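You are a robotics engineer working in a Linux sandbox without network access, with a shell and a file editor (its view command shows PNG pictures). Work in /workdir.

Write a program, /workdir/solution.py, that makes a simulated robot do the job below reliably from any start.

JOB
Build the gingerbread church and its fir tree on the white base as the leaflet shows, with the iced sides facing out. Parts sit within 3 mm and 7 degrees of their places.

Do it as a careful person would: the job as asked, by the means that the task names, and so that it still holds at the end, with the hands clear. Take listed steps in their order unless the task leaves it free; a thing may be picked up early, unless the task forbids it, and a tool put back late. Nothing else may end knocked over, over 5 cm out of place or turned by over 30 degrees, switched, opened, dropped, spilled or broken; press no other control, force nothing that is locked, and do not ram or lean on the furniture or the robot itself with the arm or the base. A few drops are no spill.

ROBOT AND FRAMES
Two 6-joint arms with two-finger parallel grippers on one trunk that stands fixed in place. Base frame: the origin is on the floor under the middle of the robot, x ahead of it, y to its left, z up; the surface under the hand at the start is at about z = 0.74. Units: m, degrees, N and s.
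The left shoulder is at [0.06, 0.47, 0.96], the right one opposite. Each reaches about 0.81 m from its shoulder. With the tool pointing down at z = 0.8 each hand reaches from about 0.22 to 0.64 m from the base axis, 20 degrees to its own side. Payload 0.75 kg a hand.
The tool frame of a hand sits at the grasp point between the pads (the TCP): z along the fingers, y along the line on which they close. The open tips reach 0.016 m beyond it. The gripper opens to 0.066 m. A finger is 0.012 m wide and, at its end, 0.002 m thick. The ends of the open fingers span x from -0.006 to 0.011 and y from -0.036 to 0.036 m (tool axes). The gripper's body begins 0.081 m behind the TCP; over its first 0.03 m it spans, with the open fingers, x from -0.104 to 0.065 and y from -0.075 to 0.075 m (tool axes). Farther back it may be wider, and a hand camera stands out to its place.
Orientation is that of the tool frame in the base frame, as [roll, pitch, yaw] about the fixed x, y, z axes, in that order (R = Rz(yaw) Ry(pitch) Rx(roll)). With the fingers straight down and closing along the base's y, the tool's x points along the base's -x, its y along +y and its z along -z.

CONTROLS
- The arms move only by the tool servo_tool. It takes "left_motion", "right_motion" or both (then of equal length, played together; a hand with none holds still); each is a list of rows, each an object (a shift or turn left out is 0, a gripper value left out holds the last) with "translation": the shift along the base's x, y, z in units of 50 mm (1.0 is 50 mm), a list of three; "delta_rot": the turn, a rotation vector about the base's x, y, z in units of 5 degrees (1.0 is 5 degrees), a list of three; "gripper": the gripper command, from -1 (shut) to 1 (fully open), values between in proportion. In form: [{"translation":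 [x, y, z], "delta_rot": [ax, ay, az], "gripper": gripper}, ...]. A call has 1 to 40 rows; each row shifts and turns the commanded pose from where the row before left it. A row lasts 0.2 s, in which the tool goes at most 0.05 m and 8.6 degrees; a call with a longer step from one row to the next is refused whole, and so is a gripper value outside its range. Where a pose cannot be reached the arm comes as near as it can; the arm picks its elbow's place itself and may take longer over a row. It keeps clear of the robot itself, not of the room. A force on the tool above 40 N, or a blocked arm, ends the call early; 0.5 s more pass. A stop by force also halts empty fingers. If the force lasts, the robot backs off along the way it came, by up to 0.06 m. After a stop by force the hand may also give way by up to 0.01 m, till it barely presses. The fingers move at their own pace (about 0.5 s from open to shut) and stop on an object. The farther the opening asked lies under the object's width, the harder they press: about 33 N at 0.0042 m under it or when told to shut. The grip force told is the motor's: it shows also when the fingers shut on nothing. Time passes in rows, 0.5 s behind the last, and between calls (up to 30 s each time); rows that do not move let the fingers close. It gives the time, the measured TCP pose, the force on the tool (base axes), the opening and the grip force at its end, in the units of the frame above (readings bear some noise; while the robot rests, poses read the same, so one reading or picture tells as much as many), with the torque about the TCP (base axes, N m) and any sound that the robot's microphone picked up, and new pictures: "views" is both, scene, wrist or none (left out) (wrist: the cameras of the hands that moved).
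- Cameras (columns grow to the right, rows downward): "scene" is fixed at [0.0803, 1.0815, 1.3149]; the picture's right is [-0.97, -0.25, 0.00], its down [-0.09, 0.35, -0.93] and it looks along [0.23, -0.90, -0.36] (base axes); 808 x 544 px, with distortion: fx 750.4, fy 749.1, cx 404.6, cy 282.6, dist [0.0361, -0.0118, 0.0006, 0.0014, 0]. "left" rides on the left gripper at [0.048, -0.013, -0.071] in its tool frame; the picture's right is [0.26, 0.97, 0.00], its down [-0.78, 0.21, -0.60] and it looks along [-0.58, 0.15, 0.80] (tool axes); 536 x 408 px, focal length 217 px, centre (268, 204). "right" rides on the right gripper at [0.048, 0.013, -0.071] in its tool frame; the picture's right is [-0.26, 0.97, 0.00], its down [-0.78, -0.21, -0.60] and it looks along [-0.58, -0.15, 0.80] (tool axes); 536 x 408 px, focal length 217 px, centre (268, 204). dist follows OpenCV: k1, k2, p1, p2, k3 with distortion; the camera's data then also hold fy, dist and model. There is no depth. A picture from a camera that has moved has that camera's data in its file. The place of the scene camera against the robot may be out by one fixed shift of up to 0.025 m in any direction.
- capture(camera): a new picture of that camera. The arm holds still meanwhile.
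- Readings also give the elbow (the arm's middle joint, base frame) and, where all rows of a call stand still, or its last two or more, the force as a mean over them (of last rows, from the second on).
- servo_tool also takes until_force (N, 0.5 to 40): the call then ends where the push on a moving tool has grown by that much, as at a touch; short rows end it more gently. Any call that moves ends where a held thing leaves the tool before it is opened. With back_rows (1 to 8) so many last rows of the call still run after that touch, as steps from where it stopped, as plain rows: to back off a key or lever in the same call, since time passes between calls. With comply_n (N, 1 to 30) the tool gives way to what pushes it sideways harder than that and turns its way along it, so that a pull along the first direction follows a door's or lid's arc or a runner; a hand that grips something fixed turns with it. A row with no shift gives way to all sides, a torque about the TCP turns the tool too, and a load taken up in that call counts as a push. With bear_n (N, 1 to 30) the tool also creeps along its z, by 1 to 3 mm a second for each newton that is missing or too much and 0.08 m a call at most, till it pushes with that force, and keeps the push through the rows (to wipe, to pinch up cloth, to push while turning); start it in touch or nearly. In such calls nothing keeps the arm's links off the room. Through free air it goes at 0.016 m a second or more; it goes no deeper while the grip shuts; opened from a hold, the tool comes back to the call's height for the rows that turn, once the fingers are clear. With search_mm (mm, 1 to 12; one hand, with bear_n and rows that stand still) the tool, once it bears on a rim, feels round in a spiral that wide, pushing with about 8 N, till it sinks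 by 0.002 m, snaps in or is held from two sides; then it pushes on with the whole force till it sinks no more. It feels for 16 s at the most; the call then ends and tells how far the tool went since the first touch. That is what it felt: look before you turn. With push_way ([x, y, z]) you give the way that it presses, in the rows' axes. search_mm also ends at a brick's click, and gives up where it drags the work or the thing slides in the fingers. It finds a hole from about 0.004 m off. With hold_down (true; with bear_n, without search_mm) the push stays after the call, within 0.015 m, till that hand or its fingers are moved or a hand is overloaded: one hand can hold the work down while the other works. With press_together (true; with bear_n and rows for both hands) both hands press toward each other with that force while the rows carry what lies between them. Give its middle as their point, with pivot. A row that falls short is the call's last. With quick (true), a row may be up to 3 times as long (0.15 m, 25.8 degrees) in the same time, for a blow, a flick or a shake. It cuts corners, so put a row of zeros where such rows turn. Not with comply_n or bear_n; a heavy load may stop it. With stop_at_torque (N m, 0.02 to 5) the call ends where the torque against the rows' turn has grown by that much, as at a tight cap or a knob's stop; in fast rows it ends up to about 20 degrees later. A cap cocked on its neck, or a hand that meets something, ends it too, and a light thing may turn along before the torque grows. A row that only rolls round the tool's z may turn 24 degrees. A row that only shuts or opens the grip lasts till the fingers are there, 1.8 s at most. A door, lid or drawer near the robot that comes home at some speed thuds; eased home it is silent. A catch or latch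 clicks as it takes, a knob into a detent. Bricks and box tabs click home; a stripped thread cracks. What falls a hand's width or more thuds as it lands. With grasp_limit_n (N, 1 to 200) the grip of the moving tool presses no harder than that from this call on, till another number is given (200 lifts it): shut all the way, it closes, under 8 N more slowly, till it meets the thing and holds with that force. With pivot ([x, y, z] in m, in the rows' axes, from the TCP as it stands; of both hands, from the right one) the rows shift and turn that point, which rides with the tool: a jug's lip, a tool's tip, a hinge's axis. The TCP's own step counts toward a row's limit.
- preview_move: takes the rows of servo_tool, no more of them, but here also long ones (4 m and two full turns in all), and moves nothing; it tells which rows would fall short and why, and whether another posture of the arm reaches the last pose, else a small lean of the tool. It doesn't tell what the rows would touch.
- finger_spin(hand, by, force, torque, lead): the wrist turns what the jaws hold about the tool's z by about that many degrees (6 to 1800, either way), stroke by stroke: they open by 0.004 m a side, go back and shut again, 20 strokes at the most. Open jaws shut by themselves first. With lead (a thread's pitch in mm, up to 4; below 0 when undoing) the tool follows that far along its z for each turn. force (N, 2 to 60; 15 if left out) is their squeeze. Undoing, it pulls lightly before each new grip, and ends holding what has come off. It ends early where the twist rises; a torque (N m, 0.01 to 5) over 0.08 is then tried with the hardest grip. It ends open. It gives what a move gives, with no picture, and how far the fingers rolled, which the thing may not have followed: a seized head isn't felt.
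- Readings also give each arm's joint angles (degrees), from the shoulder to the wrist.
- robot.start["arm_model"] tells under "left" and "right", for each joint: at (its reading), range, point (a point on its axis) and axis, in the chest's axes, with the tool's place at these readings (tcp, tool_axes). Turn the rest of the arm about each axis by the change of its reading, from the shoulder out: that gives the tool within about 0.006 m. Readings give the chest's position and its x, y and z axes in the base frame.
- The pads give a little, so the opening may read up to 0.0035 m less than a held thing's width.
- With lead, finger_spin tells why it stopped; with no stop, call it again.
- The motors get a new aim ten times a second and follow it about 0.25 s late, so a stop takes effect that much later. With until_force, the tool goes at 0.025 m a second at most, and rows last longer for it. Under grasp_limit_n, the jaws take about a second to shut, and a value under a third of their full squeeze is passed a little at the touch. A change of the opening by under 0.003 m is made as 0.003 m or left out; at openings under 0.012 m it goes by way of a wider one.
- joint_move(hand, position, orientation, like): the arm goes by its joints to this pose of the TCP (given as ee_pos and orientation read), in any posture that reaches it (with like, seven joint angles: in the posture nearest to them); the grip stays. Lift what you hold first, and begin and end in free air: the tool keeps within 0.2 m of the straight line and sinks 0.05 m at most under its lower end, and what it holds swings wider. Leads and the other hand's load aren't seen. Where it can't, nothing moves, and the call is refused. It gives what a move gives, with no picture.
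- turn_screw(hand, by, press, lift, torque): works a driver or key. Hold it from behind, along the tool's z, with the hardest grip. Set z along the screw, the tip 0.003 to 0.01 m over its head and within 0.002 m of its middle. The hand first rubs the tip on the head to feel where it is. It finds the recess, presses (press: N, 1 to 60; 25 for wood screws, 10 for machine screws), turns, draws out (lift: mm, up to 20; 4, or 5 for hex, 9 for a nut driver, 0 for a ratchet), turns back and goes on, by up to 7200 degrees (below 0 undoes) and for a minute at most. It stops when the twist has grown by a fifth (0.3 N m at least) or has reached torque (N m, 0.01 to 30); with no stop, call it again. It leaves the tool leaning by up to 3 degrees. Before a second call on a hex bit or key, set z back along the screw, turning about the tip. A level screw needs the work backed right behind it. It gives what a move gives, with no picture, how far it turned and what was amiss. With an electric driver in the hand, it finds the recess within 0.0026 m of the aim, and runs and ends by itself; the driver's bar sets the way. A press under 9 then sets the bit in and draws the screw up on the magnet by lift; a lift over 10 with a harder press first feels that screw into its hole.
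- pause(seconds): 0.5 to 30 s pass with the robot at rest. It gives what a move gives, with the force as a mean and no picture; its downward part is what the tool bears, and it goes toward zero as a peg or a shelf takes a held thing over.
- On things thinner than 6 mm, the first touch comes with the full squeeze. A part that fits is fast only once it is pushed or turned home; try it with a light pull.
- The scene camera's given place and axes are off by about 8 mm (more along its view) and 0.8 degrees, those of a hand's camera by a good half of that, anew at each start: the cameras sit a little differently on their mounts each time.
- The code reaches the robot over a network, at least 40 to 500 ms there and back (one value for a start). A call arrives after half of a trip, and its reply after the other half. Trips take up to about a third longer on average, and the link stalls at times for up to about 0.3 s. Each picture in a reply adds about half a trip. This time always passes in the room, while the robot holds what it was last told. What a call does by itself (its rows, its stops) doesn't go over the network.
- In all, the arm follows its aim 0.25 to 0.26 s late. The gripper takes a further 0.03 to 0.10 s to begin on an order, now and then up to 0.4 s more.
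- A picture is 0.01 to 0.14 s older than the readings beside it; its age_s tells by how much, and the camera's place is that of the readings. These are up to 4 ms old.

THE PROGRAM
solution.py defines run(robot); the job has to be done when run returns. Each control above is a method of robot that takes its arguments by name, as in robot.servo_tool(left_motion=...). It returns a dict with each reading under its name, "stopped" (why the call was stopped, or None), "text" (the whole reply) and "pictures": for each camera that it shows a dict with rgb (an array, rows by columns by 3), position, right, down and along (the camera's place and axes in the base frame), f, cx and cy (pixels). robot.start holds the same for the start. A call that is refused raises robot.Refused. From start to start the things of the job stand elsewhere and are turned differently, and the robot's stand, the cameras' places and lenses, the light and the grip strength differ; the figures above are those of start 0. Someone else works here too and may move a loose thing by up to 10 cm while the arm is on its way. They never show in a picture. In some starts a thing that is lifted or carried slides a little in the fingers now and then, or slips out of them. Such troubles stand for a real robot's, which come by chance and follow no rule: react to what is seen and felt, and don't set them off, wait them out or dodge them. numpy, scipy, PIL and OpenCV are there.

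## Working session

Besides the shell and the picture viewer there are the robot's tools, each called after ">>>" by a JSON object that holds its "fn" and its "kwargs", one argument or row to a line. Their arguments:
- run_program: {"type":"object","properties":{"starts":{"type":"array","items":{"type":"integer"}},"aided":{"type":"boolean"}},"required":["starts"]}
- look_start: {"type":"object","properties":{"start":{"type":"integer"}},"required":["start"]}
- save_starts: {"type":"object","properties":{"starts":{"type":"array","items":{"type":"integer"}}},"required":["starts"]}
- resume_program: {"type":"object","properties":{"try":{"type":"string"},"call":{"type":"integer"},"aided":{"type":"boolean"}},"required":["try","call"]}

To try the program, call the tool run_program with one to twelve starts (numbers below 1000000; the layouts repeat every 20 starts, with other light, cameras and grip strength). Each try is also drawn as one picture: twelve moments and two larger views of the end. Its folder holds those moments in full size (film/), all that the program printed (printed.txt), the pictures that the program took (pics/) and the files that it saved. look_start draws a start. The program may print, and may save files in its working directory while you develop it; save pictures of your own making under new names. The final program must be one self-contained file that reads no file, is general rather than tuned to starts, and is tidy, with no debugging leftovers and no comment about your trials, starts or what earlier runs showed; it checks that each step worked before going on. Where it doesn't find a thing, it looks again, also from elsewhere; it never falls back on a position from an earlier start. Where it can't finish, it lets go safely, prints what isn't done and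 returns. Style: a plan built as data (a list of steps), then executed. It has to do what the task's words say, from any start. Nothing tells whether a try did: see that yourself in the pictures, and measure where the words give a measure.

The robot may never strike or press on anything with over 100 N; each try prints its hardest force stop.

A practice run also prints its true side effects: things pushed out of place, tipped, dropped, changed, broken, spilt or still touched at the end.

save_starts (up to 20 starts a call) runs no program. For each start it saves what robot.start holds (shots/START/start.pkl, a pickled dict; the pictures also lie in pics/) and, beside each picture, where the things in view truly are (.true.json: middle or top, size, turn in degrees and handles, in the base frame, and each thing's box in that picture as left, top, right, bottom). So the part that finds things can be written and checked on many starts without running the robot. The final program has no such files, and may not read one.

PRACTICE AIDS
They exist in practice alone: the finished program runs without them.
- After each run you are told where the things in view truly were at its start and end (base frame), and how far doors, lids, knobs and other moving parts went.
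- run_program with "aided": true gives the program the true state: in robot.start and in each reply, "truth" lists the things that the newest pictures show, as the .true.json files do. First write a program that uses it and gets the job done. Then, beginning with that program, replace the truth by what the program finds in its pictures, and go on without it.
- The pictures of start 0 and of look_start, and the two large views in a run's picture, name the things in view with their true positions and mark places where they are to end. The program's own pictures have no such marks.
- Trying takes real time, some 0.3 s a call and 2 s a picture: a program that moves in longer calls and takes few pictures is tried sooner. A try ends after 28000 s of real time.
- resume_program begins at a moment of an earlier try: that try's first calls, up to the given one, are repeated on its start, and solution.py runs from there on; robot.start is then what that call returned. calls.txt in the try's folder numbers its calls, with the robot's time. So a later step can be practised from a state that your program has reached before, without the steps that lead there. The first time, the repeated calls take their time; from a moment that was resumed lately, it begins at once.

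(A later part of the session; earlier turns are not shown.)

```bash
cd /workdir && cat dev/kin.py dev/pmodel.py && cat dev/P.json
```

```text
import numpy as np, time, pickle
from scipy.spatial.transform import Rotation as Ro
np.set_printoptions(precision=4,suppress=True,linewidth=200)
D=np.pi/180
def rx(a): c,s=np.cos(a),np.sin(a); return np.array([[1,0,0],[0,c,-s],[0,s,c]])
def ry(a): c,s=np.cos(a),np.sin(a); return np.array([[c,0,s],[0,1,0],[-s,0,c]])
def rz(a): c,s=np.cos(a),np.sin(a); return np.array([[c,-s,0],[s,c,0],[0,0,1]])
def pose(p=(0,0,0),R=np.eye(3)):
    T=np.eye(4);T[:3,:3]=R;T[:3,3]=p;return T
def inv(T): return pose(-T[:3,:3].T@T[:3,3],T[:3,:3].T)
def rv(R): return Ro.from_matrix(R).as_rotvec()
def rot(v): return Ro.from_rotvec(v).as_matrix()
DOWN=np.diag([-1.,1,-1])
SH={'left':np.array([.06,.47,.96]),'right':np.array([.06,-.47,.96])}
SG={'left':-1,'right':1}
T0=np.array([[0,0,1],[0,1,0],[-1,0,0.]])
L1=np.hypot(.06,.3);A1=np.arctan2(.06,.3);L2=.3;L3=.1997
LO=np.array([-175,-104,2,-175,-105,-175])*D;HI=np.array([175,70,178,175,126,175])*D
# q is in right-arm sign convention for both arms
def qread(r,h):
    j=np.array(r[h+'_joint angles'])*D; s=SG[h]
    return np.array([s*j[0],j[1],j[3],s*j[4],j[5],s*j[6]])
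def chain(h,q):
    R=rz(q[0]); P=[SH[h],SH[h]]; A=[np.array([0,0,1.]),R[:,1]]
    R=R@ry(q[1]); e=SH[h]+R@[.06,0,.3]; P.append(e);A.append(R[:,1])
    R=R@ry(q[2]-np.pi/2); w=e+R@[L2,0,0]; P.append(w);A.append(R[:,0])
    R=R@rx(q[3]); P.append(w);A.append(R[:,1])
    R=R@ry(q[4]); P.append(w);A.append(R[:,0])
    R=R@rx(q[5])
    return pose(w+R@[L3,0,0],R@T0),np.array(P),np.array(A)
def fk(h,q): return chain(h,q)[0]
def jac(h,q):
    T,P,A=chain(h,q); return np.vstack([np.cross(A,T[:3,3]-P).T,A.T])
def ik(h,T,minelbow=20):
    w=T[:3,3]-L3*T[:3,2]-SH[h]; r=np.hypot(w[0],w[1]); d=np.linalg.norm(w)
    c=(d*d-L1*L1-L2*L2)/(2*L1*L2)
    if abs(c)>1: return None
    b=np.arccos(c); q0=np.arctan2(w[1],w[0]); q2=b+A1
    q1=np.arctan2(r,w[2])-np.arctan2(L2*np.sin(b),L1+L2*np.cos(b))-A1
    M=(rz(q0)@ry(q1+q2-np.pi/2)).T@T[:3,:3]@T0.T
    q=np.array([q0,q1,q2,np.arctan2(M[1,0],-M[2,0]),np.arccos(np.clip(M[0,0],-1,1)),np.arctan2(M[0,1],M[0,2])])
    if (q<LO+3*D).any() or (q>HI-3*D).any() or q2<minelbow*D: return None
    return q
def tread(r,h): return pose(r[h+'_ee_pos'],Ro.from_euler('xyz',r[h+'_orientation'],degrees=True).as_matrix())
def cread(c): 
    M=np.array([c['right'],c['down'],c['along']]).T; u,_,v=np.linalg.svd(M); return pose(c['position'],u@v)
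def _mount(s):
    M=np.array([[-s*.2555,.9668,0],[-.776,-s*.205,-.5966],[-.5768,-s*.1525,.8025]]).T;u,_,v=np.linalg.svd(M)
    return pose([.048,s*.0128,-.0712],u@v)
MOUNT={h:_mount(SG[h]) for h in SG}
def perr(A,B): return np.r_[(A[:3,3]-B[:3,3])*1000,rv(A[:3,:3]@B[:3,:3].T)/D]
class Bot:
    def __init__(s,robot):
        s.r=robot; s.log=[robot.start]; s.cmd={h:tread(robot.start,h) for h in SG}
    def path(s,h,Ts,g=None,views='none',still=1,step=.035,**kw):
        rows=[];C=s.cmd[h]
        for T in Ts:
            qa,qb=ik(h,C,0),ik(h,T,0)
            e=perr(T,C)
            n=int(max(1,np.ceil(np.linalg.norm(e[:3])/1000/step),np.ceil(np.linalg.norm(e[3:])/7)))
            if qa is not None: n=max(n,int(np.ceil(np.abs(qb-qa).max()/D/6)))
            while 1:
                seq=[C]+[pose(C[:3,3]+(T[:3,3]-C[:3,3])*k/n,fk(h,qa+(qb-qa)*k/n)[:3,:3] if qa is not None else rot(e[3:]*D*k/n)@C[:3,:3]) for k in range(1,n+1)]
                es=[perr(b,a) for a,b in zip(seq,seq[1:])]
                if max(np.linalg.norm(x[3:]) for x in es)<8.4: break
                n+=1
            rows+=[{'translation':(x[:3]/50).tolist(),'delta_rot':(x[3:]/5).tolist()} for x in es]
            C=T
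        rows+=[{} for _ in range(still)]
        if g is not None: rows[0]['gripper']=g
        while rows:
            r=s.r.servo_tool(**{h+'_motion':rows[:40]},views=views if len(rows)<=40 else 'none',**kw); rows=rows[40:]
            odd=[l for l in r['text'].split('\n') if 'reach' in l or 'stop' in l or 'sound' in l]
            if odd or r['stopped']:
                print('ODD',odd,r['stopped']); C=tread(r,h); rows=[]
        s.cmd[h]=C; r['cmd']=C; r['hand']=h; r['g']=g; s.log.append(r)
        return r
    def save(s): pickle.dump(s.log,open('log.pkl','wb'))
import sys; sys.path[:0]=['/workdir/src','/workdir/dev']
from d_match import *
import json,os
BROWN=(150,85,45);WHITE=(215,213,205);TEAL=(75,125,125);WOOD=(180,155,112);RED=(175,30,35);GREEN=(40,115,50);YELLOW=(190,150,20);BLUE=(40,85,160);CHOC=(58,42,38);GREY=(130,128,122);DARKWOOD=(80,62,40)
P=dict(matx0=235,matx1=565,maty0=-510,maty1=390,math=8,bx=468,by=-70,bl=154,bw=87.5,bh=14,sd=10,sw=8,
 treex=-115,treey=-47,treel=31,towx=-51.5,towdx=23.7,towdy=26.5,narl=25,widl=37,navx=59,navdx=62.5,navdy=42,gabl=57,lonl=81,
 dot0=-43.5,dotd=15.5,dotr=6.5,t=7,hh=9,hw=12.5,hl=8,tab=10,ins=2.2,bead=1.8,beadh=.9,lonw=56,lonh=70,narw=21,widw=27,towh=127,
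 rl=73,rw=33,rt=7,tabx0=190,
 gab=[[44.5,49.5],[59,57.5],[66,66],[60,70],[54.5,63]],gabi=[42.5,13.5,69,99.5],gabc=[75,12],gabw=[18,8,22.5,39.5,53],
 door=[13.5,13.5,36,58.5],widc=[74,7],widwin=[8.5,89.5,103,117.5],narwin=[8,89.5,103,117.5],narwin2=[5,35,56,65],lonwin=[32,9.5,22,41,57.5],
 loni=[53.8,13,67.8],nari=[19,13,124.6],widi=[25,12.5,124.6],arch=[7,5.5],
 st=[[4,22],[25,0],[4.5,78],[12,90],[12,98]],sti=[[21,2],[2.3,78],[11,91.5],[11,96],[2.3,106]],sf=[[10,7],[12,57.7],[4,32]],sfi=[[22,9],[10,55],[6,31]],
 ft=[[4,22],[19,21],[25,21],[13,43],[19,43]],ff=[[13,55],[4,31]],gin=1,
 hsf=[21,6],hst=[52,8],hft=[60,8],lidt=7,lids=[8,21],plug=[38,42],lidi=1.5,gum=[9,8.5,10,6.5,15,3],crad=[45,6,14,10],lat=[34,0,1.5])
if os.path.exists('/workdir/dev/P.json'): P.update(json.load(open('/workdir/dev/P.json')))
def rectangle(x,y,w,h): return np.array([[-w,-h],[w,-h],[w,h],[-w,h]])/2+[x,y]
def circle(x,y,r,n=16):
    a=np.arange(n)*2*np.pi/n; return np.c_[np.cos(a),np.sin(a)]*r+[x,y]
def mirrored(half):
    half=np.array(half,float); return np.vstack([half,(half[half[:,0]>0]*[-1,1])[::-1]])
def lifted(loop,z): return np.c_[loop,np.full(len(loop),z)]
def band(lower,upper,colour):
    return [Face([[a,b,c,d]],colour) for a,b,c,d in zip(lower,np.roll(lower,-1,0),np.roll(upper,-1,0),upper)]
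def slab(outline,z0,z1,colour,pockets=(),floor=0,inside=None,side=None):
    faces=[Face([lifted(outline,z1)]+[lifted(p[::-1],z1) for p in pockets],colour),Face([lifted(outline[::-1],z0)],colour)]
    faces+=band(lifted(outline,z0),lifted(outline,z1),side or colour)
    for p in pockets: faces+=band(lifted(p[::-1],floor),lifted(p[::-1],z1),inside)+[Face([lifted(p,floor)],inside)]
    return faces
def inset(loop,by):
    d=np.roll(loop,-1,0)-loop; d/=np.linalg.norm(d,axis=1)[:,None]; n=np.c_[-d[:,1],d[:,0]]; m=np.roll(n,1,0)
    return loop+by*(n+m)/np.maximum(1+(n*m).sum(1),.4)[:,None]
def piping(loop,z,p):
    w=p['bead']/2
    return band(lifted(inset(loop,-w),z),lifted(loop,z+p['beadh']),WHITE)+band(lifted(loop,z+p['beadh']),lifted(inset(loop,w),z),WHITE)
def moved(faces,T): return [Face([apply(T,l) for l in f.loops],f.colour,T[:3,:3]@f.normal) for f in faces]
STAND=pose(rotation=rx(np.pi/2))
def plate(p,outline,lines=(),patches=(),both=False):
    t=p['t']/2
    icing=[f for l in lines for f in piping(l,t,p)]+[Face([lifted(l,t+.3)],c) for l,c in patches]
    return moved(slab(outline,-t,t,BROWN)+icing+(moved(icing,pose(rotation=ry(np.pi))) if both else []),STAND)
def holder(p,l,h=None): return slab(rectangle(0,0,l+2*p['hl'],2*p['hw']),0,h or p['hh'],WOOD,[rectangle(0,0,l,p['sw'])],.1,DARKWOOD,side=(125,115,80))
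def base(p):
    s=p['sw']; h=p['bh']
    slots=[rectangle(p['treex'],p['treey'],s,p['treel'])]
    for k in (-1,1):
        slots+=[rectangle(p['towx']+k*p['towdx'],0,s,p['narl']),rectangle(p['towx'],k*p['towdy'],p['widl'],s),rectangle(p['navx']+k*p['navdx'],0,s,p['gabl']),rectangle(p['navx'],k*p['navdy'],p['lonl'],s)]
    return slab(rectangle(0,p.get('bcy',0),2*p['bl'],2*p['bw']),0,h,WHITE,slots,h-p['sd'],GREY,side=(150,160,155))+[Face([lifted(circle(p['towx'],p['dot0']-k*p['dotd'],p['dotr']),h+.5)],c) for k,c in enumerate([RED,GREEN,RED])]

def arch(p,x,w,z0,z1,z2): return mirrored([(w,z0),(w,z1),(w*p['arch'][0]/10,z1+(z2-z1)*p['arch'][1]/10),(0,z2)])+[x,0]
def tabbed(p,l,rest,h=None):
    h=h or p['tab']; l=l/2-.5; return mirrored([(l,0),(l,h),(rest[0][0],h)]+list(rest))
def wall(p,w,h,l,ic,windows):
    return plate(p,tabbed(p,l,[(w,h)]),[mirrored([(ic[0],ic[1]),(ic[0],ic[2])])]+[l for l,_ in windows],windows)
def turned(profile,colour,n=14):
    rings=[lifted(circle(0,0,r,n),z) for r,z in profile]
    return [f for a,b in zip(rings,rings[1:]) for f in band(a,b,colour)]+[Face([rings[-1]],colour),Face([rings[0][::-1]],colour)]
def at(x,y,yaw=-90,z=750): return pose((x,y,z),rz(yaw*DEG))
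def m_gab(p):
    g=p['gabi'];w=[(circle(0,*p['gabc']),RED)]+[(arch(p,k*p['gabw'][0],*p['gabw'][1:]),GREEN) for k in (-1,1)]
    return plate(p,tabbed(p,p['gabl'],p['gab']+[(0,104)]),[mirrored([(g[0],g[1]),(g[0],g[2]),(0,g[3])])]+[l for l,_ in w],w)
def m_long(p): return wall(p,56,70,p['lonl'],p['loni'],[(arch(p,k*p['lonwin'][0],*p['lonwin'][1:]),c) for k,c in zip((-1,0,1),(RED,YELLOW,BLUE))])
def m_nar(p): return wall(p,21,127,p['narl'],p['nari'],[(arch(p,0,*p['narwin']),YELLOW),(arch(p,0,*p['narwin2']),BLUE)])
def m_wid(p): return wall(p,27,127,p['widl'],p['widi'],[(arch(p,0,*p['widwin']),YELLOW),(circle(0,*p['widc']),RED),(arch(p,0,*p['door']),CHOC)])
def m_st(p):
    a,b,c,d,e=p['st'];i=p['sti']
    return plate(p,mirrored([a,(a[0],0),(25,0),c,(c[0],d[1]),d,(d[0],e[1]),(c[0],e[1]),(c[0],109)]),[mirrored([(a[0]+2,a[1]+1),(a[0]+2,2),(i[0][0],2),i[1],(i[1][0],i[2][1]),i[2],(i[2][0],i[3][1]),(i[1][0],i[3][1]),(i[1][0],i[4][1])])],both=True)
def m_sf(p):
    a,b,c=p['sf'];i=p['sfi']
    return plate(p,mirrored([(a[0],0),a,(25,a[1]),(b[0],57.7),(c[0],57.7),c]),[mirrored([i[0],i[1],(i[2][0],i[1][1]),i[2]])],both=True)
def m_ft(p):
    a=p['ft'];o=mirrored([a[0],(a[0][0],0),(29,0),a[1],(a[2][0],a[1][1]),a[3],(a[4][0],a[3][1]),(0,74)])
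    return plate(p,o,[],[(inset(o,p['gin']),GREEN)],True)
def m_ff(p):
    a=p['ft'];t=p['tab'];b,c=p['ff'];l=p['treel']/2-.5;o=mirrored([(l,0),(l,t),(29,t),(a[1][0],a[1][1]+t),(a[2][0],a[1][1]+t),(b[0],55),(c[0],55),c])
    return plate(p,o,[],[(inset(o,p['gin']),GREEN)],True)
def m_roof(p):
    o=rectangle(0,0,146,66);t=p['rt'];g=p['gum']
    return slab(o,0,t,BROWN)+piping(inset(o,p['ins']),t,p)+turned([(g[0],t),(g[1],t+10),(g[3],t+15),(g[5],25)],RED)+lattice(p)
def lattice(p): return []
def m_lid(p):
    o=rectangle(0,0,58,64);t=15-p['lidt']
    return slab(o,t,15,BROWN,[rectangle(0,0,*p['lids'])],t,(80,42,22))+piping(inset(o,p['lidi']),15,p)+slab(rectangle(0,0,*p['plug']),0,t,BROWN)
def m_stick(p): return moved(turned([(5,-65),(5,65)],WHITE),pose(rotation=ry(np.pi/2)))
def m_crad(p):
    c=p['crad']; return [f for k in (-1,1) for f in slab(rectangle(k*c[0],0,2*c[1],2*c[2]),0,c[3],WOOD,side=(125,115,80))]
SHAPES=dict(table=lambda p:slab(np.array([[p['tabx0'],-900],[900,-900],[900,900],[p['tabx0'],900]]),-40,-p['math'],WOOD),
 mat=lambda p:slab(np.array([[p['matx0'],p['maty0']],[p['matx1'],p['maty0']],[p['matx1'],p['maty1']],[p['matx0'],p['maty1']]]),-p['math'],0,TEAL),
 base=lambda p:moved(base(p),pose((-p['by']-70,p['bx']-468,0),rz(p.get('byaw',0)*DEG))),gab=m_gab,long=m_long,nar=m_nar,wid=m_wid,st=m_st,sf=m_sf,ft=m_ft,ff=m_ff,roof=m_roof,lid=m_lid,stick=m_stick,crad=m_crad,
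 h_gab=lambda p:holder(p,p['gabl']),h_long=lambda p:holder(p,p['lonl']),h_nar=lambda p:holder(p,p['narl']),h_wid=lambda p:holder(p,p['widl']),h_ff=lambda p:holder(p,p['treel']),
 h_sf=lambda p:holder(p,*p['hsf']),h_st=lambda p:holder(p,*p['hst']),h_ft=lambda p:holder(p,*p['hft']))
def places(lid=(379,-414,62)):
    K=[('table',at(0,0,0)),('mat',at(0,0,0)),('base',at(468,-70))]
    for n,x,y in [('long',440,-285),('long',440,-425),('nar',530,340),('nar',530,255),('wid',530,165),('wid',425,325),('gab',530,-270),('gab',530,-415),('sf',425,170),('st',425,245),('ff',315,210),('ft',315,310)]:
        K+=[(n,at(x,y)),('h_'+n,at(x,y))]
    return K+[('roof',at(300,-150)),('roof',at(300,40)),('stick',at(295,-380,z=763)),('crad',at(295,-380)),('lid',at(*lid))]
def kit(p,lid=(379,-414,62)):
    M={k:Mesh(f(p)) for k,f in SHAPES.items()}
    return {i:(M[n],T) for i,(n,T) in enumerate(places(lid))}
P.setdefault('byaw',0)
{"matx0": 241.05728171593026, "matx1": 568.52605841191, "maty0": -505.4761493920738, "maty1": 389.56373742724924, "math": 6.967528259661356, "bx": 460.08992166628383, "by": -50.15914375636047, "bl": 150.4190528641862, "bw": 85.30470750245854, "bh": 18.086296940632984, "sd": 11.251973636142505, "sw": 8.144313816557256, "treex": -112.16178528038846, "treey": -45.054363485931034, "treel": 30.760033545458313, "towx": -50.020877066388984, "towdx": 23.045836627078838, "towdy": 26.02165874563614, "narl": 24.410586478714144, "widl": 36.5017739899165, "navx": 58.04467321307502, "navdx": 61.050794505683406, "navdy": 41.12158462540578, "gabl": 56.66317236756343, "lonl": 80.66313157478328, "dot0": -43.15769837098908, "dotd": 14.976414149114493, "dotr": 5.920882736493741, "t": 7.402922621603342, "hh": 11.58823062433095, "hw": 14.007259062689908, "hl": 6.617405358754343, "tab": 12.17679098416628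, "ins": 3.944908181025598, "bead": 1.6464371314010617, "beadh": 1.6961841782149636, "lonw": 56.0, "lonh": 70.0, "narw": 21.0, "widw": 27.0, "towh": 127.0, "rl": 73.0, "rw": 33.0, "rt": 8.26608131402191, "tabx0": 190.0, "gab": [[44.6746803168098, 50.93491793224218], [58.98981098814598, 58.0821206184648], [65.70246027972706, 67.3728880746104], [60.175545990988226, 69.82932545820591], [54.754864096793035, 64.6632902895967]], "gabi": [42.140272997479165, 15.674653854562077, 70.80236092149946, 100.30588045666494], "gabc": [76.57750499837846, 11.986381785645179], "gabw": [17.999219416828065, 7.998743091441167, 24.552304320016116, 40.883199795334704, 54.49004325621134], "door": [13.00188689384611, 17.68287695196008, 38.56203652676391, 60.356038045466995], "widc": [75.59949641361703, 6.558466409528973], "widwin": [8.127366396681879, 90.3890442504039, 104.19301777096098, 117.5531283206233], "narwin": [8.079367354640505, 90.45870636151056, 104.33612973566511, 117.53492563294746], "narwin2": [4.990986743676167, 37.414721179058056, 56.91754885534606, 65.42288357961738], "lonwin": [33.030950358137275, 9.066334338501873, 25.41311266902407, 43.26095707926197, 58.35835449624944], "loni": [52.90802252604038, 15.554698015359648, 67.32922592970661], "nari": [18.254088946496513, 15.558471455156603, 124.39353637046993], "widi": [24.074459459112543, 15.630361443700117, 124.41577727215804], "arch": [7.335707971233474, 5.571670587418849], "st": [[4.397221634874988, 26.703654963590985], [25.0, 0.0], [3.778430292290228, 80.61877798989438], [11.677276345913494, 92.57213475579432], [12.0, 100.02924343049202]], "sti": [[22.478738932834723, 2.0], [2.013820401390788, 81.71040026316787], [9.78164225187105, 94.15379794978371], [11.0, 98.17606957755912], [2.3, 106.93206424498787]], "sf": [[10.046200220256436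, 6.852713226280113], [12.12605149626698, 57.7], [4.730347133224794, 32.676809148356156]], "sfi": [[22.283631260238977, 10.016069374556345], [10.793388299908896, 55.86362379732123], [6.400309370802735, 31.19971868983636]], "ft": [[4.690852224162229, 24.507939835401636], [15.09769853392132, 21.491485651231844], [23.45703150484348, 21.0], [12.110013566990206, 43.48087694040371], [17.466658199530276, 43.0]], "ff": [[12.382950093231573, 55.0], [4.73377308081253, 34.314161445824844]], "gin": 1.0237760624614798, "hsf": [20.82140329616361, 7.167413934664523], "hst": [51.068248357805416, 11.772146452125998], "hft": [59.13855879014574, 11.853038663416086], "lidt": 7.250220784650419, "lids": [8.273801179448384, 20.6839839184683], "plug": [38.0, 42.0], "lidi": 1.4311734495305133, "gum": [10.293863278590042, 9.580169840085821, 10.0, 8.056064475321456, 15.0, 3.8885419864944435], "crad": [45.05426053976508, 4.896867758751327, 14.818188381666197, 12.587738506962747], "lat": [34.0, 0.0, 1.5], "byaw": 0.028413474439372588}
```

```bash
cd /workdir && cat dev/boot.py dev/armfit.py dev/survey.py solution.py dev/mont.py dev/show.py
```

```text
from pmodel import *
from rect import cam_of,rect,grid
from mont import mont
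import pickle,time
np.set_printoptions(precision=2,suppress=True,linewidth=200)
LENS=Lens(216.9,267.5,203.5,536,408)
def darkmask(rgb):
    g=cv2.GaussianBlur(rgb,(3,3),0).astype(int); top=np.percentile(g.max(2),90)
    m=((g.max(2)<.3*top)&(g.max(2)-g.min(2)<16)).astype(np.uint8)
    m=cv2.morphologyEx(m,cv2.MORPH_OPEN,np.ones((5,5),np.uint8)); m[-3:]=1
    n,l=cv2.connectedComponents(m); m=(l==l[-1,0]).astype(np.uint8)
    return cv2.dilate(m,np.ones((7,7),np.uint8))>0
def camjac(lens,cam,W,m_across):
    X=apply(inv(cam),W); z=X[:,2]
    g=np.c_[m_across*lens.f/z[:,None],-(m_across*X[:,:2]).sum(1)*lens.f/z**2]
    return lens.project(X),g,-np.c_[g,np.cross(X,g)]
def solve(m,lens,cam,bodies,c0,c1):
    Ts=np.array([T for _,T in bodies])[m.body]; W=np.einsum('nij,nj->ni',Ts[:,:3,:3],m.points)+Ts[:,:3,3]
    for c in np.geomspace(c0,c1,8):
        uv,g,J=camjac(lens,cam,W,m.across); r=((m.seen-uv)*m.across).sum(1)
        w=np.clip((m.score-.55)/.3,0,1)/(1+(r/c)**2)**2
        cam=cam@twist(np.linalg.solve(J.T@(J*w[:,None])+np.diag(c*c*4/spread(15,4)**2),J.T@(w*r)))
    m.r=r;m.w=w;m.W=W
    return cam
def coarse(rgb,hid,lens,cam,bodies,R=10):
    s=lens.scaled(.25); d=Drawing(s,cam,bodies,2); size=(s.width,s.height)
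    im=cv2.resize(rgb.astype(np.float32),size,interpolation=cv2.INTER_AREA); ok=cv2.resize(hid.astype(np.float32),size,interpolation=cv2.INTER_AREA)==0
    kn=d.owner>=0; u=ok&kn; ratio=(im[u]+2)/(d.rgb[u]+2); im=im/(np.median(ratio/ratio[:,1:2],0)*np.median(ratio[:,1]))
    f=lambda x:np.dstack([hue(x),.4*np.log(x.mean(2)+12)])
    A=f(d.rgb);B=np.pad(f(im),((R,R),(R,R),(0,0)));ok=np.pad(ok,R);best=None
    for dv in range(2*R+1):
        for du in range(2*R+1):
            sl=(slice(dv,dv+s.height),slice(du,du+s.width)); k=ok[sl]&kn
            e=np.minimum(((A-B[sl])**2).sum(2),.15)[k].mean()
            if best is None or e<best[0]: best=(e,du-R,dv-R)
    return cam@twist(np.array([0,0,0,best[2]/s.f*.85,-best[1]/s.f*.8,0]))
def locate(rgb,cam,bodies,lens=LENS,hid=None,rough=True):
    if hid is None: hid=darkmask(rgb)
    if rough: cam=coarse(rgb,hid,lens,cam,bodies)
    for sc,reach,c0,c1,fi in ([(.25,4,12,4,3),(.5,5,8,2,2),(.5,4,5,1.5,2)] if rough else [])+[(1,4,3,.8,2),(1,2,1,.6,3)]:
        m=Matches(rgb,hid,lens,cam,bodies,reach,sc,fi); cam=solve(m,lens,cam,bodies,c0,c1)
    return cam,m
def overlay(rgb,lens,cam,bodies,k=2):
    fa,_,col,own=render(lens.scaled(k),cam,bodies); im=cv2.resize(rgb,None,fx=k,fy=k,interpolation=cv2.INTER_CUBIC)
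    o=own[fa]; e=(o!=np.roll(o,1,0))|(o!=np.roll(o,1,1)); im[e]=(im[e]*.3+np.array([255,0,255])*.7).astype(np.uint8); return im
OFF={s:np.array(o+(0,))*50. for s,o in enumerate([(0,0),(-1,2),(0,2),(0,-1),(0,2),(1,1),(0,2),(0,2),(0,0),(0,0),(0,0),(0,2),(0,3),(1,-1),(-1,0),(0,0),(-1,1),(0,2),(-1,1),(1,1)])}
if __name__=='__main__':
    B=list(kit(P).values()); V=[]
    L=pickle.load(open('/workdir/runs/004_start4/log.pkl','rb'))
    for i,r in enumerate(L):
        if i==0 or not r['pictures']: continue
        c=r['pictures'][r['hand']]; c0=shifted(cam_of(c),-OFF[4]); t=time.time()
        cam,m=locate(c['rgb'],c0,B); e=gap(cam,c0)
        print(i,r['hand'][0],e[:3],e[3:]/DEG,len(m.w),round((m.w>.3).mean(),2),round(time.time()-t,2))
        V.append(dict(c=c,cam=cam,i=i,run='004',start=4,hand=r['hand'],q=(m.w>.3).mean()))
    pickle.dump(V,open('/workdir/dev/V.pkl','wb'))
    mont([overlay(v['c']['rgb'],LENS,v['cam'],B,1)[:280] for v in V[::4]],cols=3)
from boot import *
import kin
from scipy.optimize import least_squares
def mm(T): T=T.copy();T[:3,3]*=1000;return T
def grav(h,q):
    T,P,A=kin.chain(h,q)
    com=[((P[1]+P[2])/2,.8,2),((P[2]+P[3])/2,.75,3),(P[3]+.085*T[:3,2],.85,6)]
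    return sum(np.einsum('ij,ij->i',A,np.cross(c-P,[0,0,-9.81*m]))*(np.arange(6)<n) for c,m,n in com)
def model(x,h,q):
    return mm(kin.fk(h,q+x[:6]*DEG+x[6:12]*DEG*grav(h,q))@kin.MOUNT[h])@twist(np.r_[x[12:15],x[15:18]*DEG])
def qcam(v): return kin.ik(v['hand'],kin.cread(v['c'])@kin.inv(kin.MOUNT[v['hand']]),0)
def fitarm(V,h,show=True):
    V=[v for v in V if v['hand']==h]; Q=[qcam(v) for v in V]
    def res(x): return np.r_[np.concatenate([gap(model(x,h,q),shifted(v['cam'],OFF[v['start']]))/spread(2,.5) for v,q in zip(V,Q)]),x/np.r_[[3]*6,[1]*6,[3]*3,[.4]*3]]
    x=least_squares(res,np.zeros(18),loss='soft_l1').x
    if show: print(h,x[:6],x[6:12],x[12:])
    return x
if __name__=='__main__':
    np.set_printoptions(precision=2,suppress=True,linewidth=200)
    V=pickle.load(open('V.pkl','rb')); B=list(kit(P).values())
    for h in ['left','right']:
        x=fitarm([v for v in V if v['run']=='004'],h)
        for v in V:
            if v['hand']!=h or v['run']!='004': continue
            c0=shifted(model(x,h,qcam(v)),-OFF[4]); v['cam'],m=locate(v['c']['rgb'],c0,B); e=gap(v['cam'],c0); v['q']=(m.w>.3).mean()
            if len(sys.argv)>1: print(v['i'],e[:3],e[3:]/DEG,len(m.w),round(v['q'],2))
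    pickle.dump(V,open('V.pkl','wb'))
from kin import *
GP=[]
for z,xs,ys in [(0.016,(-.006,.011),(-.036,.036)),(-.02,(-.02,.02),(-.05,-.033,.033,.05)),(-.05,(-.03,.03),(-.06,-.033,.033,.06)),(-.075,np.linspace(-.104,.07,6),np.linspace(-.075,.075,6)),(-.11,np.linspace(-.12,.07,6),np.linspace(-.075,.075,6)),(-.15,(-.11,-.05,0,.04),(-.04,0,.04)),(-.2,(-.04,.04),(-.04,.04))]:
    GP+=[(x,y,z) for x in xs for y in ys]
GP=np.array(GP)
def clear(h,T,boxes,off):
    q=ik(h,T,28)
    if q is None or q[4]<20*D: return -1
    _,P,_=chain(h,q)
    X=GP@T[:3,:3].T+T[:3,3]
    X=np.vstack([X,P[2]+np.linspace(0,1,8)[:,None]*(P[3]-P[2])-[0,0,.04]])
    d=(X[:,2]-.765).min()
    for c,s in boxes: d=min(d,np.linalg.norm(np.maximum(np.abs(X-c)-s,0),axis=1).min())
    Y=X-off
    m=(np.abs(Y[:,1]+.04)<.26)
    if m.any(): d=min(d,((.59-Y[m,0])*.8+(Y[m,2]-.74)*.6).min())
    return d
def lookat(h,target,az,el,dist,boxes,off,aim=-22):
    best=None
    for dd in [0,.02,.04,.06,.09]:
      for de in [0,8,16,24]:
        e=(el+de)*D
        v=np.array([np.cos(e)*np.cos(az*D),np.cos(e)*np.sin(az*D),-np.sin(e)])
        c=np.array(target)-v*(dist+dd)
        x0=np.cross(v,[0,0,1]);x0/=np.linalg.norm(x0)
        B=np.array([x0,np.cross(v,x0),v]).T
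        for roll in range(0,360,15):
            Rc=B@rz(roll*D)@rx(aim*D)
            T=pose(c,Rc)@inv(MOUNT[h])
            if T[2,2]>-.5: continue
            k=min(clear(h,pose(T[:3,3]+[0,0,dz],T[:3,:3]),boxes,off) for dz in (0,max(0,.96-T[2,3])))
            if k>.035:
                sc=-T[2,2]-dd*8-de*.012
                if best is None or sc>best[0]: best=(sc,T)
    return None if best is None else best[1]
def survey(robot,views):
    b=Bot(robot); tr=robot.start['truth']
    off=np.array([t for t in tr if t['name']=='gingerbread spire top'][0]['centre'])-[0.425,0.245,0.804]
    boxes=[(np.array(t['centre']),np.array(t['size'])[[1,0,2]]/2) for t in tr]
    park={h:pose([.28,-SG[h]*.47,1.03],DOWN) for h in SG}
    for h in SG: b.path(h,[park[h]],g=1)
    last=None
    for h,t,az,el,dist in views:
        T=lookat(h,np.array(t)+off,az,el,dist,boxes,off)
        if T is None: print('skip',h,t,az,el); continue
        if last and last!=h: b.path(last,[up(b.cmd[last]),park[last]])
        last=h
        r=b.path(h,[up(b.cmd[h]),up(T),T],views='wrist',still=2)
        print(len(b.log)-1,h,t,az,el,np.round(perr(tread(r,h),T),1))
    b.save()
def up(T): return pose([T[0,3],T[1,3],max(T[2,3],.96)],T[:3,:3])
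import sys; sys.path.insert(0,'/workdir/dev')
from kin import *
def run(robot):
    np.set_printoptions(precision=1,suppress=True,linewidth=220,sign=' ',floatmode='fixed')
    b=Bot(robot); h='left'; t0=time.time(); out=open('out.txt','w')
    off=np.array([t for t in robot.start['truth'] if t['name']=='gingerbread spire top'][0]['centre'])-[0.425,0.245,0.804]
    p=np.array([.47,.06,.83])+off; A=pose(p,DOWN); qa=ik(h,A)
    def go(tag,Ts,still=1,views='none',**kw):
        r=b.path(h,Ts,still=still,views=views,**kw); T=Ts[-1]; r['tag']=tag
        print(len(b.log)-1,tag,perr(tread(r,h),T),(qread(r,h)-ik(h,T))/D,np.array(r[h+'_wrist_force']),r['time'],file=out)
        return r
    sh=lambda d,R=np.eye(3):pose(p+np.array(d)/1000,R@DOWN)
    go('a',[sh([0,0,100]),A],g=-1)
    print(robot.preview_move(left_motion=[{'translation':[0,0,.1]}])['text'],file=out)
    print(robot.preview_move(left_motion=[{'translation':[6,0,0]}])['text'],file=out)
    for k in range(3): go('updown',[sh([0,0,30]),A])
    for k in range(4):
        go('far',[sh([-113.37,77.77,91.13])],step=.011); go('back',[sh([0,0,30]),A])
    for k in range(4):
        go('rot',[sh([-50,50,100],rz(.9)@rx(.5))]); go('back',[sh([0,0,30]),A])
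    for j,st,n in [(0,.05,10),(1,.2,10),(2,.12,9),(3,.2,8),(4,.1,8),(5,.2,6)]:
        e=np.eye(6)[j]*D
        go('pre%d'%j,[fk(h,qa-4*e),A],views='wrist')
        for k in [1,2,3]+list(range(2,-n,-1)): go('j%d'%j,[fk(h,qa+k*st*e)],still=0,views='wrist')
    go('a',[sh([0,0,-10])])
    for z in range(-30,-85,-6): go('press',[sh([0,0,z])],views='wrist')
    for y in range(1,5): go('side',[sh([3*y,3*y,z])],views='wrist')
    go('a',[sh([0,0,0])])
    r=go('until',[sh([0,0,-80])],until_force=8); print(r['text'],file=out)
    go('after',[b.cmd[h]]); go('a',[sh([0,0,30]),A])
    for g in [-1,-.77,-.4,0,.4,.75,1]: go('g',[sh([0,0,20],ry(.3))],g=g,views='wrist',still=3)
    b.save()
import sys
from PIL import Image, ImageDraw
def mont(files,out='/tmp/m.png',cols=3,scale=1.0,crop=None):
    ims=[Image.open(f).convert('RGB') if isinstance(f,str) else Image.fromarray(f) for f in files]
    if crop: ims=[i.crop(crop) for i in ims]
    ims=[i.resize((int(i.width*scale),int(i.height*scale)),Image.BICUBIC) for i in ims]
    w=max(i.width for i in ims);h=max(i.height for i in ims)
    rows=(len(ims)+cols-1)//cols
    M=Image.new('RGB',(w*min(cols,len(ims)),h*rows))
    for k,i in enumerate(ims):
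        if isinstance(files[k],str): ImageDraw.Draw(i).text((2,2),files[k].split('/')[-1],fill=(255,255,0))
        else: ImageDraw.Draw(i).text((2,2),str(k),fill=(255,255,0))
        M.paste(i,((k%cols)*w,(k//cols)*h))
    M.save(out)
if __name__=='__main__':
    mont(sys.argv[3:],cols=int(sys.argv[1]),scale=float(sys.argv[2]))
import sys,pickle
sys.path.insert(0,'/workdir/dev')
from mont import mont
def img(r): 
    p=r['pictures']; return p[r['hand']]['rgb'] if r.get('hand') in p else list(p.values())[0]['rgb']
if __name__=='__main__':
    L=pickle.load(open(sys.argv[1]+'/log.pkl','rb'))
    mont([img(L[int(i)]) for i in sys.argv[5:]],cols=int(sys.argv[2]),scale=float(sys.argv[3]),crop=eval(sys.argv[4]))
```

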